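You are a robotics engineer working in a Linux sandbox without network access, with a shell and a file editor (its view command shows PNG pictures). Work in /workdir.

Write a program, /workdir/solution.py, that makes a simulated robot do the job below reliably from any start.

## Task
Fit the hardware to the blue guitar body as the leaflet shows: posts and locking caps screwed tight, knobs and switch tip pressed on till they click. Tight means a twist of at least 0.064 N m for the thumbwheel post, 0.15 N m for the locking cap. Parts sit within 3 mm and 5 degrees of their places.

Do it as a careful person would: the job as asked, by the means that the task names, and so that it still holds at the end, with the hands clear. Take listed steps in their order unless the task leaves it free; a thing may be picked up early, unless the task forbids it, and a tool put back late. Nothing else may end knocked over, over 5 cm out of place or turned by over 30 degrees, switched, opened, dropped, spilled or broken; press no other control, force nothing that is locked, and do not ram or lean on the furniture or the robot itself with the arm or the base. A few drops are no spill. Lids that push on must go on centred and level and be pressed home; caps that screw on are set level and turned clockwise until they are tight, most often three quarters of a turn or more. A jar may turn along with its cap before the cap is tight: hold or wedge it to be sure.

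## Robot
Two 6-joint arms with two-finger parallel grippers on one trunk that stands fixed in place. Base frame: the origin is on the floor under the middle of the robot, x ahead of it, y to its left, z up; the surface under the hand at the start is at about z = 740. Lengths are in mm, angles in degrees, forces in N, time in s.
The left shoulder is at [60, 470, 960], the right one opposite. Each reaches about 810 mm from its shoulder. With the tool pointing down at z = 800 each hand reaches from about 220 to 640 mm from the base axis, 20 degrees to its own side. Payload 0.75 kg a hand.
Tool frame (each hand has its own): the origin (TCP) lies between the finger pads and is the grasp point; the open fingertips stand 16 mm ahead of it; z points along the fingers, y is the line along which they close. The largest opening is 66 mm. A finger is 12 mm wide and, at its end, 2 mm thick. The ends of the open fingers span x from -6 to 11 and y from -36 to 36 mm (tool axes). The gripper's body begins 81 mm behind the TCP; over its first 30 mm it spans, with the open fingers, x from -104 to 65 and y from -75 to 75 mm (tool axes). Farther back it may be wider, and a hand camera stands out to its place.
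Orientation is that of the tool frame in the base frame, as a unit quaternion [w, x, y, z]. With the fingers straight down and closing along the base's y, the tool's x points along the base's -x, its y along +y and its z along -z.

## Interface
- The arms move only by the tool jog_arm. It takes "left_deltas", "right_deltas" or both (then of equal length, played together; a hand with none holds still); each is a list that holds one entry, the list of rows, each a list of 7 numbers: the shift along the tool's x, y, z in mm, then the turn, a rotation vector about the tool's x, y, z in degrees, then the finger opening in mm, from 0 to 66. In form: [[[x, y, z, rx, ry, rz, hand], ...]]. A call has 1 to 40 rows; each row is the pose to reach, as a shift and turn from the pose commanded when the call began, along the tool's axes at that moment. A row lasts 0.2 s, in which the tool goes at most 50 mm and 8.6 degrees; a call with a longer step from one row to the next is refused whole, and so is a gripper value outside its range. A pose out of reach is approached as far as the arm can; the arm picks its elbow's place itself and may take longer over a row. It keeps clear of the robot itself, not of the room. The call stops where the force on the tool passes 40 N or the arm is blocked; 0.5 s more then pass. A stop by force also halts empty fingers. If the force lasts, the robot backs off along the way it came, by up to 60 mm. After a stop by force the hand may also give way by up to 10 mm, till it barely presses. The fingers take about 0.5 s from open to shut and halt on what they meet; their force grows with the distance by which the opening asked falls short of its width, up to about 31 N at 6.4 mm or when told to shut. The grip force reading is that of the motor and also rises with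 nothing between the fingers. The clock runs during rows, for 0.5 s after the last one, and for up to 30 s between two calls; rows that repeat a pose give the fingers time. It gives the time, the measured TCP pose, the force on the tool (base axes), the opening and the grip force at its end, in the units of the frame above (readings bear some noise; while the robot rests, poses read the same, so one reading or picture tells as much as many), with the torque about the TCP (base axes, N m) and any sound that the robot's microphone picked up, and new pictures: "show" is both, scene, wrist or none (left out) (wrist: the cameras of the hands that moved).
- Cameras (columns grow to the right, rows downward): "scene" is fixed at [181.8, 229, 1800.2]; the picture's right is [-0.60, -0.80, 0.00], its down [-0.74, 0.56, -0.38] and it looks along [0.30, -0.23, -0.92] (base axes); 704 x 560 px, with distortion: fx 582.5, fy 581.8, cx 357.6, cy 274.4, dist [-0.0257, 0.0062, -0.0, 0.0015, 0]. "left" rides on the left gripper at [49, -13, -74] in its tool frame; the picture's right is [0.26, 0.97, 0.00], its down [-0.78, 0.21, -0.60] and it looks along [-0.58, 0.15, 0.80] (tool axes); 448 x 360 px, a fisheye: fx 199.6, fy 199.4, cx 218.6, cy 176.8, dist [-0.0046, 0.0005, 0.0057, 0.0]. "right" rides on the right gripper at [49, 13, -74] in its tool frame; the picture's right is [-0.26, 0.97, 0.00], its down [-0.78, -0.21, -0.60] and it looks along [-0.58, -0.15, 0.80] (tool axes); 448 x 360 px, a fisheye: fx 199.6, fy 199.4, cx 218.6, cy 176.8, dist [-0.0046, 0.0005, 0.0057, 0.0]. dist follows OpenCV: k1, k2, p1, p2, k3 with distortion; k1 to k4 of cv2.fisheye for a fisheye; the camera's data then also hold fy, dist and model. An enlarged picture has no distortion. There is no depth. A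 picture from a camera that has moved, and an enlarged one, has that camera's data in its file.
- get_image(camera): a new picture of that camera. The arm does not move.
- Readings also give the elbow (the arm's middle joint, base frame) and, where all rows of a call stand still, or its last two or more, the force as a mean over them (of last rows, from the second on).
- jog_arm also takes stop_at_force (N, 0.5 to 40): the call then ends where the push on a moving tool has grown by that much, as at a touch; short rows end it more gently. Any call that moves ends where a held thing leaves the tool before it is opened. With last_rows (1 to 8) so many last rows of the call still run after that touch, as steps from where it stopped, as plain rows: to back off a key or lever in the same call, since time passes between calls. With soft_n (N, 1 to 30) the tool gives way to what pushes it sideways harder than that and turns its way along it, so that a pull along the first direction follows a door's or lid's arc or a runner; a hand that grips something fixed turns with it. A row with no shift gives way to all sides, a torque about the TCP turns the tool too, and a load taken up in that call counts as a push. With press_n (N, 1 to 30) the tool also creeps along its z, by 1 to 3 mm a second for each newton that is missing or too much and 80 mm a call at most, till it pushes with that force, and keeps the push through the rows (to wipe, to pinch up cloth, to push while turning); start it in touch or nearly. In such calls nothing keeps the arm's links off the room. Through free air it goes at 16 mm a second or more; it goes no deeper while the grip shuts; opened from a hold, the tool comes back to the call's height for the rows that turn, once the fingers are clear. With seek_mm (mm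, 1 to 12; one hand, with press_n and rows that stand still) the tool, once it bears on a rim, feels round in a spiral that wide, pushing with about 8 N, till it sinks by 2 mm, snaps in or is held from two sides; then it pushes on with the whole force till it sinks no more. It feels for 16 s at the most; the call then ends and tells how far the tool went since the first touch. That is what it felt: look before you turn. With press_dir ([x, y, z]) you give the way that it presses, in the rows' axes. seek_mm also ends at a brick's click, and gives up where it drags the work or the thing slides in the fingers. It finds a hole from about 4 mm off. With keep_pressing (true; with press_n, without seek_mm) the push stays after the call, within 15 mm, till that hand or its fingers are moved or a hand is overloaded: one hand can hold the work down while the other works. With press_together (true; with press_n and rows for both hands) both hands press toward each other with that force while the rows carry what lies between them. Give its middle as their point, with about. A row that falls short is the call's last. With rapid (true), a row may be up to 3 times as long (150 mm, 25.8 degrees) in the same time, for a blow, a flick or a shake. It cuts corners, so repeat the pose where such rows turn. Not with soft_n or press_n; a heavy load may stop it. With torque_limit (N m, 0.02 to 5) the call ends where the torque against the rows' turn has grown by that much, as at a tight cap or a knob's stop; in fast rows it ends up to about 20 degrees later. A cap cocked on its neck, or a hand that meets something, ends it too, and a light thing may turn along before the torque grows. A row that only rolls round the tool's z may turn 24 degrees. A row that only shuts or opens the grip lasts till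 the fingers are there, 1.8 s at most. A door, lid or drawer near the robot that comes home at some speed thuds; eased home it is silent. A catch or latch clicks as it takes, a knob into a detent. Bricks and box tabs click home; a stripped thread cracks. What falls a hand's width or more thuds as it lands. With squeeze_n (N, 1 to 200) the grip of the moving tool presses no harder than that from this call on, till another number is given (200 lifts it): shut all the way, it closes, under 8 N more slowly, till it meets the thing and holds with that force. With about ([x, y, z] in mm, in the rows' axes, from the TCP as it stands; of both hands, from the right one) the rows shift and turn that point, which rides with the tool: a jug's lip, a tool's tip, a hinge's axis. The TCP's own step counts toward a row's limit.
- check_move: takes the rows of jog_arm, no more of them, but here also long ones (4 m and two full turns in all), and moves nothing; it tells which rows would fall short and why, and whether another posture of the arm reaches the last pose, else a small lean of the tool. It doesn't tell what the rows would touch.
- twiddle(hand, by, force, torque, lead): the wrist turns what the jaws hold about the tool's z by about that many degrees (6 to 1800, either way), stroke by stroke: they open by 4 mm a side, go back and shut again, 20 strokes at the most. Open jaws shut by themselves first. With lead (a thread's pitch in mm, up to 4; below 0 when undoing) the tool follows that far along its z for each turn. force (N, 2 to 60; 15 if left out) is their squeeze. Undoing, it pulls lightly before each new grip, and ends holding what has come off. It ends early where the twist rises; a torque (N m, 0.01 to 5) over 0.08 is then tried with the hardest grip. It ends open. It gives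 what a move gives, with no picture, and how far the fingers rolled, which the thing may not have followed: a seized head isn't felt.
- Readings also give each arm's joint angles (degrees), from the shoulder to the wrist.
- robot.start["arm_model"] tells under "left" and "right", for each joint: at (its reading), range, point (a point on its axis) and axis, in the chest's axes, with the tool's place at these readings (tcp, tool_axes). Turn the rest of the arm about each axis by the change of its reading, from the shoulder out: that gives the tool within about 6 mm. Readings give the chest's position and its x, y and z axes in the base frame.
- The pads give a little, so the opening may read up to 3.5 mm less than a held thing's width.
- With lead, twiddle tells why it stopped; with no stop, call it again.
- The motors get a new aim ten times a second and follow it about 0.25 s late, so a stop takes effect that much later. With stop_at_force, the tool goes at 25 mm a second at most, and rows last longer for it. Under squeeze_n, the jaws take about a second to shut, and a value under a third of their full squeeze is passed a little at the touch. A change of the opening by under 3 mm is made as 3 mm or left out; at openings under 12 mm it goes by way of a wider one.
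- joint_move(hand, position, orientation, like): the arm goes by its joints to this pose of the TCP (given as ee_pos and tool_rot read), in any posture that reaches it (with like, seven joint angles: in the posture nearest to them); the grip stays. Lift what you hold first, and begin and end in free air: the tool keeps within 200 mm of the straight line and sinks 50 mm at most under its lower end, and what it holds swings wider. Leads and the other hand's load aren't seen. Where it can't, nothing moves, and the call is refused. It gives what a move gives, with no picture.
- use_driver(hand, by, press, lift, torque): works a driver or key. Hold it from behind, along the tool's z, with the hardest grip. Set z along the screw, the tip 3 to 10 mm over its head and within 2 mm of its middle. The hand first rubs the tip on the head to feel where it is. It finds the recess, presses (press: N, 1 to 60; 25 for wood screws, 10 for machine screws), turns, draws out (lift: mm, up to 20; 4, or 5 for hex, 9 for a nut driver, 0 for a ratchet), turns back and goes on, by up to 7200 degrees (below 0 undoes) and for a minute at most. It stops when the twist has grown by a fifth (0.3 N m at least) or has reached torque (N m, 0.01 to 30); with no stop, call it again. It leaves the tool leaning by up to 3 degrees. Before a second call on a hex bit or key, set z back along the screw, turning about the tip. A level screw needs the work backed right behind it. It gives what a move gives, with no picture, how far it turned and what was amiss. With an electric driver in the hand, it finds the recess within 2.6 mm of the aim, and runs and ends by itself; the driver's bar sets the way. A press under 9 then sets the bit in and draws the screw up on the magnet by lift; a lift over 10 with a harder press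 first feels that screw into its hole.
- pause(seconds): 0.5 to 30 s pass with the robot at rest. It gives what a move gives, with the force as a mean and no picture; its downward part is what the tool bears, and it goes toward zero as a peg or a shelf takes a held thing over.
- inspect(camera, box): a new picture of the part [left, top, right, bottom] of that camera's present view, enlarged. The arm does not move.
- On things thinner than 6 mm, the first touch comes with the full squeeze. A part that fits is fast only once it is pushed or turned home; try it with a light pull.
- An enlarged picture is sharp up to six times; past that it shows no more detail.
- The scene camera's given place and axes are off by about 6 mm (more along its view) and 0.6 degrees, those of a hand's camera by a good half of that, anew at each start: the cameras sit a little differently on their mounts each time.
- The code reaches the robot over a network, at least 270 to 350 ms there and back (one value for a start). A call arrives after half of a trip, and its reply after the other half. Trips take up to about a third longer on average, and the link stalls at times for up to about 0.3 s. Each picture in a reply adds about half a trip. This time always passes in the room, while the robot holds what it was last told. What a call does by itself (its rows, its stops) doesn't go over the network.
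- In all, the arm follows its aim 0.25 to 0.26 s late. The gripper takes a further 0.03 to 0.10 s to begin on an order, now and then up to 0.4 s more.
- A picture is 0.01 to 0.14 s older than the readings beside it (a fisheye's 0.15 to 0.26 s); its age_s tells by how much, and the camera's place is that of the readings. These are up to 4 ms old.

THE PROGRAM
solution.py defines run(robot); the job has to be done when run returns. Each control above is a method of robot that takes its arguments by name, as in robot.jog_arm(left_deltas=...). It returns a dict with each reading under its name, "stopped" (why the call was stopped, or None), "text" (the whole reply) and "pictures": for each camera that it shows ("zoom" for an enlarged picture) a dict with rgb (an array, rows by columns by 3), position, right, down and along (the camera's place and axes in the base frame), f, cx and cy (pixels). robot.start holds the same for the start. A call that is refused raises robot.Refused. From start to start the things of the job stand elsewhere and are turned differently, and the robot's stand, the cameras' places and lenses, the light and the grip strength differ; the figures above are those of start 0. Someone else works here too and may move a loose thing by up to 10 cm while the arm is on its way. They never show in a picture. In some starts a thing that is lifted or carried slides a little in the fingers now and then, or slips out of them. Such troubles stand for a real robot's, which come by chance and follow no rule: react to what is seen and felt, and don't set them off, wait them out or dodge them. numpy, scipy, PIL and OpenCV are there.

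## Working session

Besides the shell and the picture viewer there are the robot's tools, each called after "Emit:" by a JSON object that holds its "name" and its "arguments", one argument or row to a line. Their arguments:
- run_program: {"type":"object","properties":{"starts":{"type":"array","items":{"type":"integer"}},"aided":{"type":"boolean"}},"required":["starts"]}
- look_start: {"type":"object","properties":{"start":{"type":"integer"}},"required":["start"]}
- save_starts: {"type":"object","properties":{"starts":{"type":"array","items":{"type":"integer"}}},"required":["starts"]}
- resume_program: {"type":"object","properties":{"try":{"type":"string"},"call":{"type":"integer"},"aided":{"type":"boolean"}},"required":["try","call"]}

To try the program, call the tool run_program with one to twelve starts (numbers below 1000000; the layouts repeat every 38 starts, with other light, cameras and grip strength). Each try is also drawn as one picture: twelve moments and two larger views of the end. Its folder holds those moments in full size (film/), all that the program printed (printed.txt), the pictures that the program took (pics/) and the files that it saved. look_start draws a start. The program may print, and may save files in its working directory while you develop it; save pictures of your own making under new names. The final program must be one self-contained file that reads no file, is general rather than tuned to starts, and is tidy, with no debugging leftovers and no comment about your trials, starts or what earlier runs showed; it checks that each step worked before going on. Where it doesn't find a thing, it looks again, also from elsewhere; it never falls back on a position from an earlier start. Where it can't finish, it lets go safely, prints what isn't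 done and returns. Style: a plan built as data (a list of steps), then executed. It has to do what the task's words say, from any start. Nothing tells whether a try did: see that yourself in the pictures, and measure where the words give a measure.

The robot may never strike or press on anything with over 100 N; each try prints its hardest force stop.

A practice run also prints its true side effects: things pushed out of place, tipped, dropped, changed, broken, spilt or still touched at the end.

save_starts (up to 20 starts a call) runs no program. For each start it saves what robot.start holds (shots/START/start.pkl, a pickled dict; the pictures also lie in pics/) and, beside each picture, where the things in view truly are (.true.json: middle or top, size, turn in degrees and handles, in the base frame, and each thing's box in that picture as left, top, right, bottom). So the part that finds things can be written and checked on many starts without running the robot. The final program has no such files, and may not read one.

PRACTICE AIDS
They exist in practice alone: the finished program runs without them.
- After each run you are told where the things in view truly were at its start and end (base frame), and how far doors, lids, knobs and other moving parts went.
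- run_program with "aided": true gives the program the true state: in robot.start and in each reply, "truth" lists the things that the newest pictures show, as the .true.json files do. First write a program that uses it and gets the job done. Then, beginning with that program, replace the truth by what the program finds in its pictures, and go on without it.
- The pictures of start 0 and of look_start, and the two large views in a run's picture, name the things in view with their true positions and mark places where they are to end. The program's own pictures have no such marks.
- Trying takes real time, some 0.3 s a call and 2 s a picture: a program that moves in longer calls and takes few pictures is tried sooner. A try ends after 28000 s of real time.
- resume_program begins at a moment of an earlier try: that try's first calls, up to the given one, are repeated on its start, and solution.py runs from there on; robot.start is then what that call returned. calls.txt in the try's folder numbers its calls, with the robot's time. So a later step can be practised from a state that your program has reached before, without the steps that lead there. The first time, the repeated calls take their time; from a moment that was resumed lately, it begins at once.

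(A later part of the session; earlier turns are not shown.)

```bash
cd /workdir && cat s/i_plan.py s/h_bench.py
```

```text
# ------------------------------------------------------------------ planning

Grasps = namedtuple('Grasps', 'tools widths costs')          # tool poses in the part's frame
Transfer = namedtuple('Transfer', 'hand grasp width opening source target final')
GAP = 3.0            # between a part and each open finger
SET_DOWN_COST = 4.0
SKEWS = list(itertools.product((0, 10, -10, 20, -20, 30, -30), (0, 8, -8, 16, -16)))


@functools.cache
def grasps_of(kind):
    """Every way to pinch a part, with a cost that grows as the pads cover less of it."""
    tools, widths, costs = [], [], []
    for axis, width, half, low, high, offset in kind.grips:
        along, middle = np.cross(axis, Z), axis * offset + Z * (low + high) / 2
        face = np.array([a * along + z * Z for a in np.arange(-half, half + 0.1) if abs(a) < 12
                         for z in np.arange(low + 0.25, high, 0.5)])
        covers = []
        for lean, side in itertools.product(np.arange(0, 360, 7.5), (1, -1)):
            ahead = turn(axis * lean) @ -Z
            rotation = np.c_[np.cross(side * axis, ahead), side * axis, ahead]
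            for depth, shift in itertools.product((-3, -1.5, 0, 1.5, 3, 5), (-2, 0, 2)):
                tips = middle + depth * ahead + shift * rotation[:, 0]
                across, behind = abs((tips - face) @ rotation[:, 0]), (tips - face) @ ahead
                cover = (ramp(behind, 0.3, 2.5) * ramp(behind, 14, 6) * ramp(across, 6.5, 3)).sum()
                tools.append(pose(tips - rotation @ PINCH, rotation))
                covers.append(cover * (1 - 0.03 * abs(shift)))
        widths += [width] * len(covers)
        costs += [2 * (1 - cover / max(covers)) + (offset != 0) if cover > 0.3 * max(covers) else np.inf for cover in covers]
    good = np.isfinite(costs)
    return Grasps(np.array(tools)[good], np.array(widths)[good], np.array(costs)[good])


def alike(kind, place):
    """The poses in which a part lies just as it does in this one."""
    if kind.round and abs(place[2, 2]) > np.cos(np.radians(35)):
        return [place @ pose(rotation=turn(Z * angle)) for angle in range(0, 360, 15)]
    if kind.round:
        side = unit(np.cross(Z, place[:3, 2]))
        place = pose(place[:3, 3], np.c_[np.cross(side, place[:3, 2]), side, place[:3, 2]])
    return [place, place @ pose(rotation=turn(Z * 180))]


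def nearest_alike(kind, place, other):
    """Of the poses in which a part looks the same, the one nearest to another."""
    relative = place[:3, :3].T @ other[:3, :3]
    angle = np.degrees(np.arctan2(relative[1, 0] - relative[0, 1], relative[0, 0] + relative[1, 1]))
    return place @ pose(rotation=turn(Z * (angle if kind.round else 180 * round(angle / 180))))


class Station:
    """A place where a part lies or could be put, and what each hand's grasps cost there.

    skews: turns by which the fingers may meet the part askew; it gives way as they shut.
    watched: whether the hand's camera needs a good view of it.
    slack: how much farther than usual the tool may lean.
    """

    def __init__(self, kind, place, hands, grasps, toll=0.0, skews=((0, 0),), watched=False, slack=0):
        middle = apply(place, kind.middle)
        self.places = np.array([pose(middle, turn(Z * yaw) @ turn(other[:3, 0] * roll)) @ pose(-middle) @ other
                                for other in alike(kind, place) for yaw, roll in skews])
        self.grasps, self.checked, self.gap = grasps, False, GAP + 6 * (len(skews) > 1)
        tools = self.places[:, None] @ grasps.tools
        lean = np.degrees(np.arccos(np.clip(-tools[..., 2, 2], -1, 1)))
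        self.usable = (lean < 60 + slack) & (abs(tools[..., 2, 1]) < 0.5 + slack / 100)
        self.tools = tools[self.usable]
        self.costs = np.full((len(hands), *lean.shape), np.inf)
        for costs, hand in zip(self.costs, hands):
            joints, strain = hand.model.strain(self.tools)
            twist = np.nan_to_num(abs(joints[:, [3, 5]])).sum(axis=1)
            slant = np.degrees(np.arccos(unit((self.tools @ hand.model.mount)[:, :3, 3] - place[:3, 3])[:, 2]))
            costs[self.usable] = (toll + strain + (lean[self.usable] / 60) ** 2 + twist / 600
                                  + 0.3 * ramp(slant, 45, 80) + 1.4 * watched * ramp(slant, 25, 80))
        self.costs += np.resize(np.abs(skews) @ [1 / 15, 1 / 6], len(self.places))[:, None]

    def check(self, obstacles):
        """Add what the surroundings cost. This is slow, so it is done only for promising stations."""
        widths = np.broadcast_to(self.grasps.widths, self.usable.shape)[self.usable]
        reached, added = np.isfinite(self.costs[:, self.usable]).any(axis=0), np.zeros(len(widths))
        for width in set(widths):
            chosen = np.flatnonzero(reached & (widths == width))
            for batch in np.array_split(chosen, len(chosen) // 1000 + 1):
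                added[batch] = obstacles.tightness(self.tools[batch], min(width + 2 * self.gap, 66))
        self.costs[:, self.usable] += added
        self.checked = True
        return self

    def best_place(self, hand_number=0, grasp_number=0):
        return self.places[self.costs[hand_number, :, grasp_number].argmin()]


def resting_stations(kind, obstacles, hands, grasps):
    """Roomy places to set a part down, on the mat or the body: handy ones for each hand, and some for all."""
    grid = np.mgrid[-170:170:8, -430:430:8].reshape(2, -1).T
    stations = []
    for level, toll in ((MAT, 0), (0, 1.5)):
        room = Relief(cv2.distanceTransform((abs(obstacles.relief.heights - level) < 0.01).astype(np.uint8), cv2.DIST_L2, 3))
        points = grid[room.at(grid) > 10]
        ranges = np.array([norm(points - hand.model.shoulder[:2, 3], axis=1) for hand in hands])
        for rest in kind.steady_rests:
            for heading in kind.headings(rest, 30):
                outline = apply(kind.resting(rest, heading, np.zeros(2), 0), kind.shape.points[::7])[:, :2]
                spare = room.at(points[:, None] + outline).min(axis=1)
                for reach in [*abs(ranges - 420)] * (level == MAT) + [ranges.max(axis=0)] * 2:
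                    costs = np.where(spare > 5, reach / 50 + 4 * ramp(spare, 45, 5), np.inf)
                    if np.isfinite(costs).any():
                        best = costs.argmin()
                        stations.append(Station(kind, kind.resting(rest, heading, points[best], level), hands, grasps,
                                                toll / 2 + ramp(spare[best], 30, 5)))
                        spare[norm(points - points[best], axis=1) < 50] = 0
    return stations


def cheapest_route(stations):
    """The stations on the cheapest way from the first to the second, and the first leg's hand and grasp."""
    costs = np.array([(station.costs.min(axis=1) + station.grasps.costs / 2).ravel() for station in stations])
    remaining, following = np.full(len(stations), np.inf), np.ones(len(stations), int)
    remaining[1] = 0
    for _ in range(5):
        onward = costs + remaining[:, None]
        onward[0] = np.inf
        totals = costs + onward.min(axis=0)
        choices = totals.argmin(axis=1)
        remaining, following = totals.min(axis=1) + SET_DOWN_COST, onward.argmin(axis=0)[choices]
        remaining[1] = 0
    if not np.isfinite(remaining[0]):
        return [], None
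    route = [following[0]]
    while route[-1] != 1 and len(route) < 6:
        route.append(following[route[-1]])
    return [stations[index] for index in route], divmod(choices[0], len(stations[0].grasps.costs))


def plan(part, goal, hands, obstacles):
    """The first of the cheapest run of transfers that takes a part to its goal, by way of set-downs if need be."""
    kind, grasps = part.kind, grasps_of(part.kind)
    source = Station(kind, part.pose, hands, grasps).check(obstacles)
    if np.isinf(source.costs.min()):
        source = Station(kind, part.pose, hands, grasps, skews=SKEWS).check(obstacles)
    target = Station(kind, goal, hands, grasps, watched=True).check(obstacles)
    stations = [source, target]
    direct = source.costs.min(axis=1) + target.costs.min(axis=1) + grasps.costs
    if direct.min() > source.costs.min() + target.costs.min() + SET_DOWN_COST:
        stations += resting_stations(kind, obstacles, hands, grasps)
    route, leg = cheapest_route(stations)
    while unchecked := [station for station in route if not station.checked]:
        for station in unchecked:
            station.check(obstacles)
        route, leg = cheapest_route(stations)
    if not route:
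        raise Trouble(f'no grasp takes the {kind.name} to its place')
    width = grasps.widths[leg[1]]
    return Transfer(hands[leg[0]], grasps.tools[leg[1]], width, min(width + 2 * source.gap, 66),
                    source.best_place(*leg), route[0].best_place(*leg), route[0] is target)


def best_stroke(kind, place, hands, obstacles):
    """A hand, and the tool poses along which it turns a round part clockwise about its axis the farthest."""
    _, width, _, low, high, _ = kind.grips[0]
    leans = np.arange(-45, 46, 5)
    grasps = np.array([pose((4 * sine, 0, low + (high - low) / 4 + 5 * abs(sine)), pointing(0, lean)) @ pose(-PINCH)
                       for lean, sine in zip(leans, np.sin(np.radians(leans)))])
    tools = place @ np.array([pose(rotation=turn(-Z * angle)) for angle in range(0, 360, 5)]) @ grasps[:, None]
    roomy, choices = obstacles.tightness(tools, width + 2 * GAP) < 6, []
    for hand in hands:
        joints, strain = hand.model.strain(tools)
        onward = roomy & np.isfinite(strain) & (abs(np.roll(joints, -1, axis=1) - joints) < 20).all(axis=2)
        lengths = np.zeros(onward.shape, int)
        for _ in range(37):
            lengths = onward * (1 + np.roll(lengths, -1, axis=1))
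        scores = np.log(lengths + 0.1) - (leans[:, None] / 55) ** 2
        grasp, first = np.unravel_index(scores.argmax(), scores.shape)
        choices.append((scores.max(), hand, np.roll(tools[grasp], -first, axis=0)[:lengths[grasp, first]]))
    _, hand, stroke = max(choices, key=lambda choice: choice[0])
    if len(stroke) < 5:
        raise Trouble('no hand can turn it')
    return hand, stroke


def best_press(point, hands, obstacles, idle):
    """A hand, and the most upright tool pose at which its shut fingertips rest on a point."""
    tools, choices = np.tile(np.eye(4), (len(STANCES), 1, 1)), []
    edges = PINCH - X * 20 * STANCES[:, 2, :1].clip(-0.2, 0.2)
    tools[:, :3, :3], tools[:, :3, 3] = STANCES, point - np.einsum('nij,nj->ni', STANCES, edges)
    costs = obstacles.tightness(tools, 0) + 30 * (1 + STANCES[:, 2, 2])
    for hand in hands:
        joints, strain = hand.model.strain(tools)
        totals = costs + strain + (hand in idle) + np.nan_to_num(abs(joints - hand.joints)).max(axis=1) / 120
        choices.append((totals.min(), len(choices), hand, tools[totals.argmin()]))
    cost, _, hand, tool = min(choices)
    if np.isinf(cost):
        raise Trouble('no hand can press on it')
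    return hand, tool


class Bench:
    """What is known of the things on the bench."""

    def __init__(self):
        self.loose, self.fitted = [], []
        self.leaflet, self.leaflet_width = pose((190, 0, 0)), 1.8
        self.platform = -240

    def screens(self, without=None):
        """What may hide the body's landmarks from a camera."""
        return [(part.kind.screen, part.pose, 1) for part in self.fitted if part.kind.shape is not without]

    def note(self, parts):
        """Add loose parts, in place of those that were thought to lie there."""
        def displaces(part, other):
            if 0.5 < other.kind.radius / part.kind.radius < 2:
                return norm(middle_of(other) - middle_of(part)) < 7
            back = inverse(part.pose)
            return other.kind.radius < part.kind.radius and part.kind.screen.hides(
                apply(back, [middle_of(other)]), apply(back, middle_of(other) - 99 * Z), 1)[0]

        for part in parts:
            self.loose = [other for other in self.loose if not displaces(part, other)] + [part]

    def mate(self, part=None):
        """Note the one part that is on its place but not yet fitted, or that there is none."""
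        self.loose = [other for other in self.loose if not other.mated] + [part] * (part is not None)
        return part

    def of_kind(self, kind):
        return [part for part in self.loose if part.kind is kind]

    def forget(self, part):
        self.loose = [other for other in self.loose if other is not part]

    def solids(self, without=None):
        return FITTINGS + [apply(part.pose, piece) for part in self.loose + self.fitted if part is not without
                           for piece in part.kind.pieces]

    def obstacles(self, without=None):
        relief = Relief(GROUND.heights)
        for solid in self.solids(without):
            relief.add(solid)
        for back in range(-4, 145, 4):
            half = 212 * self.leaflet_width + 6
            relief.add(apply(self.leaflet, oblong(90, half, TABLE + 1.8 * (back + 8), (back + 90, 0))))
        relief.add(oblong(200, 700, 45, (self.platform - 200, 0)))
        return Obstacles(relief)


class Obstacles:
    """Tells how much room a gripper has."""

    def __init__(self, relief):
        self.relief, self.near, self.wary, self.wide = relief, *(relief.widened(margin) for margin in (1, 3, 9))

    def clearance(self, relief, tools, points):
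        points = np.swapaxes(tools[..., :3, :3].astype(np.float32) @ points.T.astype(np.float32)
                             + tools[..., :3, 3:].astype(np.float32), -1, -2)
        return (points[..., 2] - relief.at(points)).min(axis=-1)

    def tightness(self, tools, opening):
        """How tight it is around the gripper at each pose; infinite if it touches something."""
        fingers = finger_points(opening)
        least = np.minimum(self.clearance(self.near, tools, fingers), self.clearance(self.wide, tools, HOUSING) - 3)
        costs = 0.6 * ramp(least, 2, 0.4) + (self.clearance(self.wary, tools, fingers) < 0) + (least < 0.4) * (6 - 2 * least)
        return np.where(least > -1.5, costs, np.inf)

    def headroom(self, tools, opening, load=np.zeros((0, 3))):
        """How high the gripper and its load are over everything near them."""
        return self.clearance(self.wide, tools, np.vstack([finger_points(opening)[::2], HOUSING, load]))

    def in_sight(self, eyes, point):
        """Whether nothing rises into the lines from a point to the eyes."""
        lines = point + unit(eyes - point)[..., None, :] * np.geomspace(22, 250, 24)[:, None]
        return (lines[..., 2] > self.wary.at(lines)).all(axis=-1)
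```

```bash
cd /workdir && cat s/j_look.py s/c_catalogue.py
```

```text
# ------------------------------------------------------------------- looking

SIGHT = unit((-0.15, 0, 1))        # a line of sight that passes the fingers, in the tool's frame
STANCES = np.array([pointing(heading, lean) for heading in range(0, 360, 15) for lean in range(-42, 60, 10)])
CALIBRATION_POSES = [(60, 150, 0, 0), (70, 95, 80, 10), (20, 110, 150, -25), (90, 135, -75, 15), (30, 95, -140, -30),
                     (150, 110, 0, 35), (120, 185, 0, -20), (10, 85, 20, 40)]     # back, up, heading, lean
SURVEY_POINTS = [(x, y) for y in (335, -345) for x in (-115, 25, 165)]
INNER_POINTS = [(0, 110), (0, -100), (-150, 0), (170, 0), (-130, 170), (170, 170), (-130, -180), (170, -180)]
OUTER_POINTS = [(x, side * y) for side in (1, -1) for x, y in ((280, 230), (280, 410), (90, 490), (-100, 490))]
HUNTING_GROUNDS = SURVEY_POINTS + INNER_POINTS + OUTER_POINTS


class Lookout:
    """Moves the hands about the bench and looks at it."""

    def __init__(self, robot):
        self.bench, self.hands = Bench(), [Hand(robot, side) for side in SIDES]
        self.bench.platform = 190 + self.hands[0].model.shoulder[0, 3] - 60
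        self.out, self.looks = list(self.hands), []

    def idle(self):
        return [hand for hand in self.hands if hand not in self.out]

    def park(self, hand):
        self.out.remove(hand)
        self.carry(hand, hand.model.shoulder @ Hand.HOME)

    def travel(self, hand, tool, **options):
        """Take a hand to a pose. The other hand withdraws first."""
        for other in [other for other in self.out if other is not hand]:
            self.park(other)
        self.out = [hand]
        self.carry(hand, tool, **options)

    def carry(self, hand, tool, **options):
        """Move a hand over the bench; after a stop, higher and more slowly."""
        for speed, margin in ((1, 12), (0.5, 30), (0.3, 60)):
            if hand.move(*self.way(hand, tool, max(hand.width, options.get('opening', 0)), margin), speed=speed, **options):
                return
        raise Trouble(f'the {hand.side} arm is held up on its way')

    def way(self, hand, tool, opening, margin):
        """Joint waypoints on the lowest level at which the gripper and its load pass over everything."""
        obstacles, start, goal = self.bench.obstacles(), hand.tool, hand.within_reach(tool)
        load = apply(hand.hold.seat, hand.hold.kind.shape.points[::12]) if hand.hold else np.zeros((0, 3))
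        for level in np.r_[-100, np.arange(-20, 260, 20)]:
            ends = [hand.within_reach(raised(end, max(level - end[2, 3], 0))) for end in (start, tool)]
            between = np.linspace(*ends, int(abs(ends[1] - ends[0]).max() / 1.5) + 2) + hand.model.bend(goal)
            tools = hand.model.shoulder @ np.array([forward(joints) for joints in between])
            away = np.min([norm(tools[:, :2, 3] - end[:2, 3], axis=1) + 60 * norm(tools[:, :3, :2] - end[:3, :2], axis=(1, 2))
                           for end in (start, tool)], axis=0) > 6
            if (obstacles.headroom(tools[away], opening, load) > margin).all():
                break
        return [joints for joints, end in zip(ends, (start, tool)) if level > end[2, 3]] + [goal]

    def prepare(self):
        """Calibrate both hands, find the leaflet and take stock of the parts."""
        left, right = self.hands
        views = self.calibrate(right)
        left.model.errors[left.model.SHIFT] = right.model.errors[right.model.SHIFT]
        views += self.calibrate(left)
        self.bench.platform = 130 + left.model.shoulder[0, 3]
        leaflet, score = find_leaflet(views)
        if score > 0.6:
            self.bench.leaflet, self.bench.leaflet_width = leaflet, 1
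        for point in SURVEY_POINTS:
            self.survey(point)

    def calibrate(self, hand):
        """Learn where the hand truly is from pictures of the body and of its own fingers."""
        model, views = hand.model, []
        for back, height, heading, lean in CALIBRATION_POSES:
            outward = unit(-model.shoulder[:3, 3] * [1, 1, 0])
            tool = pose(Z * height - outward * back, pointing(bearing(outward) - heading * SIDES[hand.side], lean))
            joints = hand.within_reach(tool)
            if (joints < JOINT_RANGE[0]).any() or (joints > JOINT_RANGE[1]).any():
                continue
            self.travel(hand, tool, show='wrist', opening=66)
            view, place = hand.view_of(hand.reply['pictures'][hand.side], []), np.eye(4)
            if len(views) < 3:
                view.use(blueness(view.rgb) * 100)
                place = fit([view], BODY, find_body(view)[0], [30, 30, 10, 5, 5, 5], 30).pose
                view.use(view.rgb)
            found = fit([view], BODY, place, [30, 30, 10, 5, 5, 5], 8)
            if found.score > 0.45 and found.seen > 25:
                model.note(view.joints, inverse(view.camera) @ found.pose, model.weigh(found, view.eye, model.PLAY))
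                model.solve()
                views.append(view)
        if len(views) < 5:
            raise Trouble(f'the {hand.side} camera does not find the guitar body')
        self.find_fingers(hand)
        for view in views:
            view.camera, view.screens = model.camera(view.joints), [(gripper_shape(66), model.tool(view.joints), 3)]
        hand.tint = tint_of(views)
        for view in views:
            view.tint = hand.tint
        return views

    def find_fingers(self, hand):
        hand.grip(24)
        view = hand.zoom(apply(hand.tool, ball(PINCH - 8 * Z, 24)), detail=10)
        view.camera, view.screens = hand.model.mount, []
        spread = np.diag([0.1, 0.1, 0.6, 0.15, 0.15, 0.4]) ** 2
        spread[:3, :3] += hand.model.covariance[hand.model.MOUNT, hand.model.MOUNT][:3, :3]
        found = fit([view], fingertips(hand.width), np.eye(4), 4 * spread, 20)
        if found.score > 0.4:
            play = np.r_[0.1, 0.1, 0.6, 0.3, 0.3, 0.5]
            hand.model.note(None, inverse(view.camera) @ found.pose, hand.model.weigh(found, view.eye, play))
            hand.model.solve()

    def look_at(self, point, distance, slant):
        """Bring a hand to where it sees a point, from another direction than in earlier looks."""
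        obstacles, choices, sights = self.bench.obstacles(), [], STANCES @ SIGHT
        stale = sum(4 * ramp(norm(sights - sight, axis=1), 0.7, 0.2) for at, sight in self.looks if norm(at - point) < 60)
        for hand, further in itertools.product(self.hands, (1, 1.3, 1.7)):
            tools, eyes = np.tile(np.eye(4), (len(STANCES), 1, 1)), point - distance * further * sights
            tools[:, :3, :3], tools[:, :3, 3] = STANCES, eyes - STANCES @ hand.model.mount[:3, 3]
            joints, costs = hand.model.strain(tools)
            costs += (abs(np.degrees(np.arccos(-sights[:, 2])) - slant) / 20 + 4 * (further - 1) + 2 * (hand not in self.out)
                      + np.nan_to_num(abs(joints - hand.joints)).max(axis=1) / 60 + 5 * ~obstacles.in_sight(eyes, point))
            costs = np.where(obstacles.headroom(tools, 66) > 12, costs + stale, np.inf)
            choices.append((costs.min(), len(choices), hand, tools[costs.argmin()]))
        cost, _, hand, tool = min(choices)
        if np.isinf(cost):
            raise Trouble('no camera can get near')
        self.travel(hand, tool, opening=66)
        self.looks.append((point, tool[:3, :3] @ SIGHT))
        return hand

    def picture(self, hand, point, radius):
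        """A classified view of a point's surroundings from where the hand is."""
        view = hand.zoom(ball(point, radius), [(LEAFLET_SHAPE, self.bench.leaflet, 8)])
        classify(view, self.bench.solids())
        return view

    def survey(self, point):
        """Look over the surroundings of a point, and take note of the parts that were not known."""
        point = np.array([*point[:2], GROUND.at(point)], float)
        hand = self.look_at(point, 250, 22)
        wide = self.picture(hand, point, 135)
        tried = [middle_of(part) for part in self.bench.loose if part.kind.radius < 30]
        hide(wide, self.bench.solids(), 4)
        self.bench.note(find_parts([wide], large=True))
        while spots := [spot for pixel, size, _, whole in patches(wide) for spot in [wide.on_level(pixel, MAT + 5)]
                        if (whole or size < 30) and size < 60 and all(norm(spot - other) > 12 for other in tried)
                        and angle_between(wide.eye - spot, Z) < 50]:
            tried.append(spots[0])
            self.bench.note(find_parts([self.picture(hand, spots[0], 40), wide], large=False))

    def look_again(self, hand, part):
        """Bring what is known of a loose part up to date. Gives it as it lies now, and the view."""
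        self.bench.forget(part)
        view = self.picture(hand, middle_of(part), part.kind.radius + 18)
        same = refine(part.kind, part.pose, [view])
        other = max((search(kind, [view], view.project(middle_of(part)), 10) for kind in KINDS
                     if 0.5 < kind.radius / part.kind.radius < 2), key=lambda found: found.score)
        best = other if other.score > same.score + 0.06 else same
        if best.score > 0.42:
            self.bench.note([best])
        if best.score <= 0.42 or best.kind is not part.kind:
            raise Trouble('it is not where it was')
        return best, view

    def hunt(self, kind, points):
        """Look around one point after another until one more part of a kind is known. Gives that part."""
        known = len(self.bench.of_kind(kind))
        for point in points:
            with contextlib.suppress(Trouble):
                self.survey(point)
            if len(self.bench.of_kind(kind)) > known:
                return self.bench.of_kind(kind)[-1]
        return None


# ----------------------------------------------------------------- catalogue

OUTLINE = np.array([
    (98.7, 177.8), (89.1, 183.2), (74.9, 189.2), (63.2, 192.7), (50.5, 195.3), (39.2, 196.8), (22.7, 197.6),
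    (6.3, 197.1), (-4.2, 196.2), (-26.3, 192.0), (-66.3, 180.8), (-97.8, 173.1), (-105.5, 170.5), (-113.7, 166.3),
    (-121.0, 160.9), (-127.0, 154.7), (-133.2, 145.9), (-138.6, 133.8), (-142.1, 121.3), (-144.7, 109.4),
    (-146.6, 90.9), (-146.0, 73.8), (-144.9, 65.8), (-142.0, 51.5), (-136.0, 33.6), (-126.9, 16.0), (-112.5, -3.2),
    (-105.5, -14.8), (-99.8, -27.6), (-96.3, -40.2), (-95.3, -47.5), (-94.9, -56.9), (-96.1, -69.3), (-99.5, -81.8),
    (-108.5, -105.4), (-110.2, -113.8), (-111.6, -124.9), (-111.4, -137.4), (-109.4, -148.8), (-105.6, -157.3),
    (-100.6, -161.8), (-96.7, -163.1), (-91.1, -163.2), (-86.4, -162.0), (-81.3, -159.7), (-76.7, -156.2),
    (-72.5, -152.2), (-63.5, -138.5), (-59.0, -133.2), (-53.9, -130.4), (-48.6, -130.8), (-45.7, -132.5),
    (-41.6, -136.2), (-39.2, -139.7), (-36.8, -144.4), (-34.2, -155.7), (-33.8, -170.5), (-33.1, -177.7),
    (-31.1, -183.6), (-27.8, -189.7), (-26.7, -183.3), (-27.1, -129.0), (-26.2, -125.4), (-24.2, -124.4),
    (-21.5, -124.2), (24.0, -124.2), (26.5, -125.5), (27.6, -128.0), (27.5, -180.8), (27.2, -185.8), (30.4, -186.8),
    (32.0, -184.6), (34.4, -179.9), (36.5, -164.8), (37.6, -161.1), (40.5, -158.4), (43.9, -158.1), (47.1, -159.3),
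    (50.4, -160.9), (55.5, -166.9), (57.4, -170.8), (59.9, -177.1), (64.2, -195.8), (67.6, -201.7), (72.0, -206.2),
    (75.6, -207.9), (79.2, -208.9), (84.0, -209.0), (89.4, -208.0), (93.8, -206.0), (96.9, -203.8), (99.9, -200.7),
    (103.4, -196.5), (108.3, -184.2), (111.7, -169.1), (113.5, -151.7), (113.6, -133.3), (112.2, -116.4),
    (109.1, -98.9), (105.7, -86.9), (99.5, -69.7), (97.0, -60.1), (95.6, -48.7), (95.9, -37.9), (99.3, -24.5),
    (104.4, -12.7), (113.5, 2.2), (127.2, 20.8), (133.2, 32.2), (136.9, 41.0), (141.0, 53.4), (143.8, 65.3),
    (145.5, 77.7), (146.0, 92.3), (144.6, 106.5), (142.1, 118.7), (138.4, 130.7), (133.4, 142.4), (127.1, 152.7),
    (117.8, 163.4), (107.6, 172.0),])
MAT, TABLE = -44.0, -53.0
CAVITIES = [(0, 0), (0, -88)]
BUSHINGS = [(43, 44), (-43, 44)]
STUDS = [(43, 92), (-43, 92)]
POTS = [(-92, 18), (-108, 72), (-92, 128)]
SWITCH = (78, -144)
POCKETS = (np.arange(6) - 2.5) * 10.5

BODY = Shape([], [np.c_[OUTLINE, np.zeros(len(OUTLINE))]] + [oblong(35.5, 19.5, 0, at) for at in CAVITIES], 4)
BODY_BLOCK = Shape([block(150, 200, MAT, -0.5)], spacing=100)
NECK_POCKET = block(28, 33, MAT, -16, (0, -157))
MAT_BOARD = block(169, 429, TABLE, MAT, (0, -4))
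RACKS = [block(9, 84, MAT, -39.6, (-125, 321)), block(6, 40, MAT, -30, (-14.8, -283.6)),
         lathe((1.5, MAT), (1.5, -35.5), at=(-134.5, -257), sides=8)]
BUSHING = Shape([], [circle(6.5, 0.15), circle(2.7, 0.15)], 0.7)
STUD = Shape([lathe((7, 0), (7, 2)), lathe((2.8, 2), (2.8, 21.8), (2.2, 22.6))])
POT = Shape([lathe((2.9, 2.8), (2.9, 14.6), (2.2, 15.4))], spacing=0.7)
LEVER = Shape([lathe((16, 0), (16, 0.8)), lathe((6.9, 0.8), (6.9, 4.3)), lathe((1.7, 4.3), (1.7, 15))])
CAVITY = Shape([], [oblong(35.5, 19.5, 0)], 2)
LANDMARKS = joined((BODY, 0, [(0, 0)]), (BUSHING, 0, BUSHINGS), (STUD, 0, STUDS), (POT, 0, POTS), (LEVER, 0, [SWITCH]),
                   spacing=3)


GOLD, LIGHT, DARK, CHROME, PART = range(5)      # colour classes; PART is any of them


class Kind:
    """A sort of part. Its origin is the middle of its underside, and x runs along it.

    paint: its colour, or pairs of a colour and a coarse convex piece.
    rests: the turns from upright in which it may be set down; odd_rests: others in which it may be found.
    grips: for each way to pinch it, the closing axis, the width, the faces' half length and heights,
        and how far off its middle they lie.
    """

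    def __init__(self, name, solids, paint, rests, grips, outlines=(), odd_rests=()):
        self.name, self.grips = name, grips
        self.colours, self.pieces = zip(*paint) if isinstance(paint, list) else ((paint,) * len(solids), solids)
        self.corners = np.vstack(self.pieces)
        self.middle = Z * self.corners[:, 2].max() / 2
        self.radius = norm(self.corners - self.middle, axis=1).max()
        self.round = grips[0][2] == 0
        self.shape = Shape(solids, outlines, max(self.radius / 20, 0.5))
        self.screen = Shape(self.pieces, spacing=100)
        self.steady_rests = [turn(rest) for rest in rests]
        self.rests = self.steady_rests + [turn(rest) for rest in odd_rests]

    def resting(self, rest, heading, at, level):
        """Its pose when it lies on a level with its middle over a point."""
        rotation = turn(Z * heading) @ rest
        return pose(np.r_[at[:2] - (rotation @ self.middle)[:2], level - (self.corners @ rotation[2]).min()], rotation)

    def headings(self, rest, step):
        """The headings, a step apart, at which it looks different."""
        standing = abs(rest[2, 2]) > 0.99
        return [0] if standing and self.round else np.arange(0, 180 if standing else 360, step)


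def pickup(name, colour):
    bobbins = [block(35, 9.45, 23.3, 26.1, (0, y), 9.44) for y in (9.45, -9.45)]
    poles = [circle(2.35, 26.9, ((k - 2.5) * 10.1, y), 12) for k in range(6) for y in (9.45, -9.45)]
    body = block(34.2, 18.9, 0.9, 23.3, radius=7)
    return Kind(name, [block(35, 19, 0, 0.9), body, *bobbins],
                [(DARK, block(34.2, 18.9, 0, 23.3, radius=7)), (colour, block(35, 18.9, 23.3, 26.1, radius=9.4))],
                [0 * Y], [(Y, 38, 25, 14, 26, 0)], poles)


RING_BARS = [block(4.7, 23.5, 0, 7, (x, 0)) for x in (40.3, -40.3)] + [block(45, 2, 0, 7, (0, y)) for y in (21.5, -21.5)]
WHEEL = lathe((10.25, 9.8), (10.9, 10.8), (10.9, 14.9), (10.25, 15.9))
STEMS = [lathe((1.73, 0), (2.37, 0.8), (2.37, 9.8), sides=20), lathe((2, 15.9), (2, 25.9), (1.13, 27.05), sides=20)]

BLACK_PICKUP, CREAM_PICKUP = pickup('black pickup', DARK), pickup('cream pickup', LIGHT)
RING = Kind('pickup ring', [block(45, 23.5, 0, 7, radius=3)], [(LIGHT, bar) for bar in RING_BARS],
            [0 * Y], [(Y, 47, 40, 0, 7, 0), (X, 9.4, 15, 0, 7, 40.3)], [oblong(35.6, 19.55, 7)])
POST = Kind('thumbwheel post', [WHEEL] + STEMS * 3,         # the stems count threefold: they tell its ends apart
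            [(CHROME, lathe((radius, low), (radius, high), sides=sides))
             for radius, low, high, sides in ((2.3, 0, 9.8, 8), (11, 10.1, 15.6, 20), (2, 15.9, 27, 8))],
            [90 * Y, 47 * Y], [(Y, 22, 0, 10, 15.6, 0)], odd_rests=[131 * Y])
BRIDGE = Kind('bridge', [block(51, 7.9, 0, 5.7, radius=6.9), block(34.5, 8, 5.7, 11.8, radius=1)], CHROME,
              [0 * Y], [(Y, 16, 33, 0, 12, 0)],
              [oblong(4.25, 3.4, 11.8, (x, 0)) for x in POCKETS] + [circle(2.5, 5.7, (x, 0), 16) for x in (43, -43)])
SADDLE = Kind('saddle', [np.vstack([block(3.95, 3.2, 0, 11.3), oblong(3.85, 0.65, 13.9)])], GOLD,
              [0 * Y, 90 * X, 90 * Y], [(Y, 6.4, 4, 3, 11.3, 0), (X, 8, 3, 3, 12, 0)])
TAILPIECE = Kind('tailpiece', [block(53, 8.8, 0, 12.8, radius=7.9)], CHROME,
                 [0 * Y], [(Y, 17.6, 42, 0, 12, 0)], [circle(3.9, 12.8, (x, 0), 16) for x in (43, -43)])
CAP = Kind('locking cap', [lathe((10.1, 0), (10.1, 10.6), (9, 11.9))], [(GOLD, lathe((10.1, 0), (10.1, 11.9), sides=20))],
           [0 * Y, 90 * Y], [(Y, 20, 0, 0, 10.5, 0)], [circle(3.3, 0, sides=16)[::-1]], odd_rests=[180 * Y])
KNOB = Kind('knob', [lathe((12.4, 0), (11.9, 15.5), (10.5, 17))],
            [(DARK, lathe((12.4, 0), (11.7, 16.8), sides=20)), (CHROME, lathe((8.1, 16.8), (8.1, 17), sides=12))],
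            [0 * Y, 88 * Y], [(Y, 24.4, 0, 0, 15, 0)], [circle(8.1, 17.05), circle(4.2, 0, sides=16)[::-1]],
            odd_rests=[180 * Y])
TIP = Kind('switch tip', [lathe((4.1, 0), (5.05, 13.3), (4.1, 17.9))],
           [(GOLD, lathe((4.1, 0), (5.05, 13.3), (4.1, 17.9), sides=12))],
           [86 * Y, 0 * Y], [(Y, 10, 0, 5, 15, 0)], [circle(2.75, 0, sides=16)[::-1]], odd_rests=[180 * Y])
KINDS = [BLACK_PICKUP, CREAM_PICKUP, RING, POST, BRIDGE, SADDLE, TAILPIECE, CAP, KNOB, TIP]
```

```bash
cd /workdir && cat s/g_hand.py s/f_kinematics.py
```

```text
# ---------------------------------------------------------------------- hands

PINCH = np.array([3.4, 0.5, 14.75])        # the middle between the fingertips, in the tool's frame
FINGER_SECTIONS = np.array([(16, -1.8, 8.5, 0, 2), (-9, -9.2, 17.2, 1.7, 12.8), (-34, -19, 24.5, 3, 22),
                            (-75, -30, 30, 3, 45)])      # z, then the spans in x and y
FINGER = np.array([(x, y, z - 16 + PINCH[2]) for z in (16, 13, 10, 6, 1, -4, -10, -17, -25, -34, -50, -70)
                   for section in [[np.interp(-z, -FINGER_SECTIONS[:, 0], side) for side in FINGER_SECTIONS.T]]
                   for x in np.linspace(*section[1:3], 3 if z > 8 else 5) for y in section[3:]])
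HOUSING = np.array([(x, y, z) for x in (-42, -6, 30) for y in range(-75, 76, 25) for z in (-72, -103)]
                   + [(x, y, z) for x, z in ((-70, -100), (-100, -92), (-118, -118), (-76, -140)) for y in (-21, 0, 21)]
                   + [(x, y, z) for x, z in ((47, -67), (63, -80), (60, -105)) for y in (-26, -9, 9, 26)]
                   + [(x, y, z) for x in (-35, 35) for y in (-42, 42) for z in (-140, -185, -230)], float)


def finger_points(opening):
    """Points on both fingers, in the tool's frame."""
    return np.vstack([(FINGER + Y * opening / 2) * [1, side, 1] + Y * PINCH[1] for side in (1, -1)])


def gripper_shape(opening):
    points = finger_points(opening).reshape(2, -1, 3)
    return Shape([*points, block(45, 90, -110, -75, (-10, 0))], spacing=50)


def fingertips(opening):
    """The ends of the fingers as their camera sees them."""
    end = np.array([(-1.8, 0, 0), (8.5, 0, 0), (-1.3, 2, 0), (8, 2, 0),
                    (-9.2, 1.7, -25), (17.2, 1.7, -25), (-9.2, 12.8, -25), (13, 12.8, -25)]) + Y * opening / 2
    shape = Shape([end * [1, side, 1] + PINCH * [0, 1, 1] for side in (1, -1)], spacing=1.5)
    shape.sharp &= shape.points[:, 2] > PINCH[2] - 24.5
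    return shape


def pointing(heading, lean):
    """A tool's turn: fingers down and their camera toward the heading's back, then leaned toward the heading."""
    return turn(Z * heading) @ turn(Y * (180 - lean))


def paced(waypoints, speed=1.0):
    """Joint angles a row apart along straight joint moves through the waypoints, eased in and out."""
    dense = np.vstack([waypoints[:1]] + [np.linspace(a, b, int(abs(b - a).max() / 3) + 2)[1:]
                                         for a, b in zip(waypoints, waypoints[1:])])
    tools = [forward(joints) for joints in dense]
    steps = [max(norm(change[:3]) / 42, norm(change[3:]) / 7.5, 1e-6) for change in map(change_to, tools[1:], tools)]
    progress = np.r_[0, np.cumsum(steps)] / speed
    count = int(progress[-1] + min(2.2, 0.9 + 3 * np.sqrt(progress[-1])))
    pace = np.minimum(np.minimum(np.arange(count) + 1, np.arange(count, 0, -1)), 2.5) if count else np.ones(1)
    return np.array([np.interp(np.cumsum(pace) / pace.sum() * progress[-1], progress, angles) for angles in dense.T]).T


class Hand:
    """One arm with its gripper and camera. It leads each joint by that joint's sag and friction."""

    HOME = pose((250, 0, 60), pointing(0, 0))
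    STIFFNESS = np.radians([110, 265, 250, 65, 100, 30])     # N m for a degree

    def __init__(self, robot, side):
        sign = SIDES[side]
        self.robot, self.side, self.fold = robot, side, np.array([sign, 1, 1, sign, 1, sign])
        self.base = np.array([60, -470 * sign, 960])
        self.model = Calibration(side, pose(self.base - (490, -70, 793)))
        self.lead = np.array([[0, 0, -0.1, 0, -0.1, 0], [0.1, 0.8, 0.38, 0.16, 0.16, 0.16]]).T     # sag, friction
        self.doubt = np.array([np.diag([0.2, 0.3 * friction]) ** 2 for friction in self.lead[:, 1]])
        self.opening, self.hold, self.clicked = 66.0, None, False
        self.tint, self.lens_shifts = 0.0, []
        self.lens = View(robot.start['pictures'][side], np.eye(4))
        self.read(robot.start)
        self.aim = None

    def read(self, reply):
        """Take in a reply's readings. The joint angles are rounded, so the tool's pose refines them."""
        self.reply = reply
        joints = np.array(reply[f'{self.side}_joint angles'])[[0, 1, 3, 4, 5, 6]] * self.fold
        tool = pose(reply[f'{self.side}_ee_pos'] - self.base,
                    Rotation.from_quat(np.roll(reply[f'{self.side}_tool_rot'], -1)).as_matrix())
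        self.joints = joints + np.linalg.lstsq(np.vstack([jacobian(joints), 1.4 * np.eye(6)]),
                                               np.r_[change_to(tool, forward(joints)), np.zeros(6)], rcond=None)[0]
        self.width = reply[f'{self.side}_grip_width']
        self.clicked |= 'snap' in reply['text'] or 'click' in reply['text']
        if self.side in reply.get('pictures', {}):
            read_camera = self.camera_in(reply['pictures'][self.side]) @ inverse(MOUNTS[self.side])
            self.lens_shifts.append(read_camera[:3, 3] - forward(self.joints)[:3, 3])

    @property
    def tool(self):
        return self.model.tool(self.joints)

    def camera_in(self, picture):
        u, _, vt = np.linalg.svd(np.array([picture['right'], picture['down'], picture['along']]).T)
        return pose(picture['position'] - self.base, u @ vt)

    def view_of(self, picture, screens):
        """A view from this hand's camera; the picture's data also tell where the arm was."""
        read_tool = pose(-np.median(self.lens_shifts, axis=0)) @ self.camera_in(picture) @ inverse(MOUNTS[self.side])
        self.joints = backward(read_tool)
        fingers = gripper_shape(self.width), self.tool, 0.5 if self.opening < self.width else 2
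        view = View(picture, self.model.camera(self.joints), [fingers, *screens], self.tint)
        view.joints, view.tool = self.joints, self.tool
        return view

    def zoom(self, points, screens=(), detail=4):
        """An enlarged view that takes in the points, with at most so many pixels to the millimetre."""
        self.lens.camera = self.model.camera(self.joints)
        pixels = self.lens.project(points)
        half = np.clip(np.ptp(pixels, axis=0).max() / 2, 30, 150)
        middle = np.clip((pixels.min(axis=0) + pixels.max(axis=0)) / 2, half, self.lens.size - half)
        box = [int(round(value)) for value in (*(middle - half), *(middle + half))]
        picture = self.robot.inspect(camera=self.side, box=box)['pictures']['zoom']
        depth = max(apply(inverse(self.lens.camera), points)[:, 2].mean(), 60)
        return self.view_of(shrunk(picture, detail * depth / picture['f']), screens)

    def resume(self):
        """Tell the arm its pose outright, since rows count from the pose that it was last told."""
        self.aim = self.joints + self.offset(self.joints, 0)
        tool = forward(self.aim)
        with contextlib.suppress(self.robot.Refused):
            self.read(self.robot.joint_move(
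                hand=self.side, position=(tool[:3, 3] + self.base).tolist(),
                orientation=np.roll(Rotation.from_matrix(tool[:3, :3]).as_quat(), 1).tolist()))

    def offset(self, joints, sense):
        """How far the aim has to lead the joints while they move in the given senses."""
        return self.lead[:, 0] - Y[[0, 1, 0, 0, 0, 0]] * 0.15 * (weight_on(joints)[1] - 6.5) + sense * self.lead[:, 1]

    def send(self, aims, opening=None, **options):
        """Give the motors a row for each aim. Tells whether the rows ran to their end."""
        self.opening = self.opening if opening is None else float(np.clip(opening, 0, 66))
        tools = [forward(self.aim)]
        for last, aim in zip([self.aim, *aims], aims):
            change = change_to(forward(aim), tools[-1])
            count = int(max(norm(change[:3]) / 48, norm(change[3:]) / 8.3)) + 1
            tools += [forward(between) for between in np.linspace(last, aim, count + 1)[1:]]
        for first in range(0, len(tools) - 1, 40):
            steps = inverse(tools[first]) @ np.array(tools[first + 1:first + 41])
            rows = [[*step[:3, 3].tolist(), *turn_of(step).tolist(), self.opening] for step in steps]
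            extra = {name: value for name, value in options.items() if name != 'show' or first + 41 >= len(tools)}
            try:
                self.read(self.robot.jog_arm(**{f'{self.side}_deltas': [rows]}, **extra))
            except self.robot.Refused as refusal:
                self.aim = None
                raise Trouble(f'a move was refused ({refusal})') from refusal
            if stopped := self.reply['stopped']:
                break
        self.aim = aims[-1]
        if stopped:
            self.resume()
        if self.hold and self.width < self.hold.width - 3:
            self.hold = None
            raise Trouble('it slipped out of the fingers')
        return not stopped

    def move(self, *waypoints, speed=1.0, free=True, grip=None, **options):
        """Go through joint waypoints, after a grip if one is given. Tells whether the arm got there.

        What a move in free air falls short by teaches the lead.
        """
        if self.aim is None:
            self.resume()
        start, goal = self.joints, waypoints[-1]
        aims, marks, sense = [], start, np.zeros(6)
        if grip is not None:
            aims, options['opening'] = [self.aim], grip
        for joints in paced(np.array([start, *waypoints]), speed):
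            moving = abs(joints - marks) > 0.02
            sense, marks = np.where(moving, np.sign(joints - marks), sense), np.where(moving, joints, marks)
            aims.append(joints + self.offset(joints, sense))
        if not self.send(aims + aims[-1:] * 2 + [goal + self.offset(goal, 0)], **options):
            return False
        if free and abs(goal - self.joints).max() > 4:
            self.resume()
            return False
        if free:
            self.learn(goal - self.joints, sense, goal - start)
        return True

    def learn(self, shortfall, sense, travel):
        for joint in np.flatnonzero(sense):
            doubt, part = self.doubt[joint], np.array([1, sense[joint]])
            doubt += np.diag([0.02 + 0.002 * abs(travel[joint]), 0.003 + 0.0005 * abs(travel[joint])]) ** 2
            gain = doubt @ part / (part @ doubt @ part + 0.06 ** 2)
            self.lead[joint] += gain * np.clip(shortfall[joint], -0.6, 0.6)
            doubt -= np.outer(gain, part @ doubt)

    def grip(self, opening, **options):
        """Open or shut the fingers where they are."""
        return self.send([self.aim], opening, **options)

    def line_to(self, tool, step=12):
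        """The joint waypoints of a straight move."""
        start = self.tool
        change = change_to(tool, start)
        count = int(norm(change[:3]) / step) + 1
        return [self.within_reach(moved(start, change * (k + 1) / count)) for k in range(count)]

    def within_reach(self, tool):
        """The joints for a tool pose, drawn in toward the shoulder if the arm is too short for it."""
        for _ in range(100):
            if span_of(inverse(self.model.shoulder) @ tool) < LONGEST_SPAN + 6:
                break
            tool = pose(2 * unit(self.model.shoulder[:3, 3] - apply(tool, -LINKS[5])) * [1, 1, 0]) @ tool
        return self.model.joints(tool)

    def rates(self, point):
        """How a point of the tool's frame shifts, and the tool turns, for a degree of each joint."""
        rates = jacobian(self.joints + self.model.bend(self.joints))
        rates[:3] += np.radians(np.cross(rates[3:].T, self.tool[:3, :3] @ point)).T
        return rates

    def dip(self, point):
        """The way that a point of the tool's frame goes for each millimetre that the shoulder alone lowers it."""
        way = self.rates(point)[:3, 1]
        return way / -way[2]

    def settle(self, tool, point=PINCH, within=(0.8, 0.8, 1.5), tries=4):
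        """Bring a point of the tool's frame to where it is at a tool pose, moving as few of the big joints as may be.

        within: the tolerances across the way that the shoulder lowers the point, along it, and in the heading.
        """
        across, along, heading = within
        weights = np.diag(1 / np.array([across, across, along, 1.5, 1.5, heading]))
        weights[:2, 2] = self.dip(point)[:2] / across
        for attempt in range(tries + 1):
            error = weights @ np.r_[apply(tool, point) - apply(self.tool, point), change_to(tool, self.tool)[3:]]
            if (abs(error) < 1).all() or attempt == tries:
                return (abs(error) < 2).all()
            rates = weights @ self.rates(point)
            for joints in ([3, 4, 5], [1, 3, 4, 5], [0, 3, 4, 5], [0, 1, 3, 4, 5], list(range(6))):
                step = np.zeros(6)
                step[joints] = np.linalg.lstsq(rates[:, joints], error, rcond=None)[0]
                if (abs(error - rates @ step) < 0.7).all():
                    break
            self.move(self.joints + step)

    def sink(self, depth, point):
        """Lower a point of the tool's frame by the shoulder alone, so that no other joint slips."""
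        return self.move(self.joints + Y[[0, 1, 0, 0, 0, 0]] * depth / -self.rates(point)[2, 1], free=False)

    def push(self, forces, point, joints):
        """Lean on the joints' springs, from these angles, so that a point of the tool's frame pushes straight down."""
        bends = np.degrees(self.rates(point)[2] / -1000) / self.STIFFNESS
        rest = joints + self.offset(joints, np.clip(bends * 200, -1, 1))
        return self.send([rest + bends * force for force in forces])

    def bear_down(self, forces, point, travel):
        """Push straight down harder and harder, until there is a click or the point gives way too far."""
        start, force, joints = self.tool, 3, self.joints
        for harder in forces:
            if not self.push([*np.linspace(force, harder, 4), harder, harder], point, joints):
                return
            force, way = harder, apply(self.tool, point) - apply(start, point)
            joints = self.within_reach(raised(start, way[2]))
            if self.clicked or norm(way[:2]) > 4 or -way[2] > travel:
                break
        self.push(np.linspace(force, 0, 4), point, joints)

# ---------------------------------------------------------------- kinematics

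SIDES = {'left': -1, 'right': 1}
JOINT_AXES = np.array([Z, Y, Y, Z, Y, Z])
LINKS = np.array([[0, 0, 0], [59.55, 0, 300], [0, 0, 300], [0, 0, 0], [0, 0, 0], [0, 0, 199.74]])
JOINT_RANGE = np.array([[-150, -95, 20, -160, 12, -168], [150, 66, 168, 160, 120, 168]])
LONGEST_SPAN = 592
MOUNTS = {'left': pose((48.63, -12.85, -73.8), turn((-31.18, -23.96, 72.45))),
          'right': pose((48.63, 12.85, -73.8), turn((-25.72, -33.37, 100.82)))}


def chain(joints):
    """The joints' axes and origins and the tool's pose, seen from the shoulder."""
    rotation, place, axes, origins = np.eye(3), np.zeros(3), [], []
    for angle, axis, link in zip(joints, JOINT_AXES, LINKS):
        axes.append(rotation @ axis)
        origins.append(place)
        rotation = rotation @ turn(axis * angle)
        place = place + rotation @ link
    return np.array(axes), np.array(origins), pose(place, rotation)


def forward(joints):
    return chain(joints)[2]


def span_of(tools):
    """How far the wrist is from the shoulder."""
    return norm(tools[..., :3, 3] - LINKS[5, 2] * tools[..., :3, 2], axis=-1)


def backward(tools):
    """The joint angles for tool poses seen from the shoulder; NaN beyond the arm's reach."""
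    wrist = tools[..., :3, 3] - LINKS[5, 2] * tools[..., :3, 2]
    upper, lower, span = norm(LINKS[1]), norm(LINKS[2]), span_of(tools)
    span = np.where((span > 10) & (span < upper + lower), span, np.nan)
    crank = np.arctan2(LINKS[1, 0], LINKS[1, 2])
    waist = np.arctan2(wrist[..., 1], wrist[..., 0])
    shoulder = np.arccos(wrist[..., 2] / span) - np.arccos((upper ** 2 + span ** 2 - lower ** 2) / (2 * upper * span))
    elbow = np.arccos((span ** 2 - upper ** 2 - lower ** 2) / (2 * upper * lower))
    cos, sin, cos_pitch, sin_pitch = np.cos(waist), np.sin(waist), np.cos(shoulder + elbow), np.sin(shoulder + elbow)
    forearm = np.stack([cos * cos_pitch, sin * cos_pitch, -sin_pitch, -sin, cos, 0 * cos,
                        cos * sin_pitch, sin * sin_pitch, cos_pitch], axis=-1).reshape(*cos.shape, 3, 3)
    rest = np.moveaxis(forearm @ tools[..., :3, :3], (-2, -1), (0, 1))
    return np.degrees(np.stack([waist, shoulder - crank, elbow + crank, np.arctan2(rest[1, 2], rest[0, 2]),
                                np.arccos(rest[2, 2].clip(-1, 1)), np.arctan2(rest[2, 1], -rest[2, 0])], axis=-1))


def jacobian(joints):
    """The tool's shift and turn for one degree of each joint."""
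    axes, origins, tool = chain(joints)
    return np.vstack([np.radians(np.cross(axes, tool[:3, 3] - origins)).T, axes.T])


def weight_on(joints):
    """Gravity's torque about each joint, roughly in N m."""
    axes, origins, tool = chain(joints)
    centres = np.array([0.65 * origins[2], (origins[2] + origins[3]) / 2, apply(tool, (-15, 0, -110))])
    carried = np.array([[1, 1, 1], [1, 1, 1], [0, 1, 1], [0, 0, 1], [0, 0, 1], [0, 0, 1]])
    levers = carried @ centres - carried.sum(axis=1, keepdims=True) * origins
    return (axes[:, 1] * levers[:, 0] - axes[:, 0] * levers[:, 1]) / 100


class Calibration:
    """Where a hand and its camera truly are, as learnt from pictures of known shapes."""

    SHIFT, OFFSET, FLEX, MOUNT = slice(0, 3), slice(3, 9), slice(9, 15), slice(15, 21)
    SPREAD = np.r_[70, 70, 4, 2, 0.7, 0.8, 3, 3, 3, 1e-3, 0.05, 0.1, 0.3, 0.3, 0.3, 3.5, 3.5, 4, 0.3, 0.3, 0.3]
    PLAY = np.r_[0.35, 0.35, 0.35, 0.1, 0.1, 0.1]

    def __init__(self, side, shoulder):
        self.side, self.nominal = side, shoulder
        self.errors, self.sightings = np.zeros(len(self.SPREAD)), []
        self.covariance = np.diag(self.SPREAD ** 2)

    @property
    def shoulder(self):
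        return pose(self.errors[self.SHIFT]) @ self.nominal

    @property
    def mount(self):
        return moved(MOUNTS[self.side], self.errors[self.MOUNT])

    def bend(self, joints):
        return self.errors[self.OFFSET] + self.errors[self.FLEX] * weight_on(joints)

    def tool(self, joints):
        return self.shoulder @ forward(joints + self.bend(joints))

    def camera(self, joints):
        return self.tool(joints) @ self.mount

    def joints(self, tool):
        """The joint readings at which the tool truly has this pose."""
        true = backward(inverse(self.shoulder) @ tool)
        return true if np.isnan(true[0]) else true - self.bend(true - self.errors[self.OFFSET])

    def strain(self, tools):
        """The rough joint readings for many tool poses, and how awkward each pose is; infinite out of reach."""
        tools = inverse(self.shoulder) @ tools
        joints, span = backward(tools) - self.errors[self.OFFSET], span_of(tools)
        room = np.minimum(joints - JOINT_RANGE[0], JOINT_RANGE[1] - joints).min(axis=-1)
        return joints, np.where((room > 0) & (span < LONGEST_SPAN), ramp(span, 560, 600) ** 2 + ramp(room, 15, 0), np.inf)

    def note(self, joints, seen, information):
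        """Add a shape's pose as the camera saw it: the body's, or with no joints the fingers'."""
        self.sightings.append((joints, seen, information))

    def misfits(self, errors):
        self.errors = errors
        rows = [errors / self.SPREAD]
        for joints, seen, information in self.sightings:
            camera = self.mount if joints is None else self.camera(joints)
            rows.append(information @ change_to(np.eye(4), camera @ seen))
        return np.concatenate(rows)

    def solve(self):
        result = least_squares(self.misfits, self.errors, x_scale=self.SPREAD, loss='soft_l1', f_scale=2, max_nfev=12)
        self.errors, self.covariance = result.x, np.linalg.inv(result.jac.T @ result.jac)

    def weigh(self, found, eye, play):
        """The weights for a fit's misfit, allowing for the play of the arm."""
        covariance = np.linalg.inv(found.information / 4 + np.eye(6) * 1e-4) + spread_about(pose(eye), np.eye(4), play)
        return np.linalg.cholesky(np.linalg.inv(covariance)).T
```

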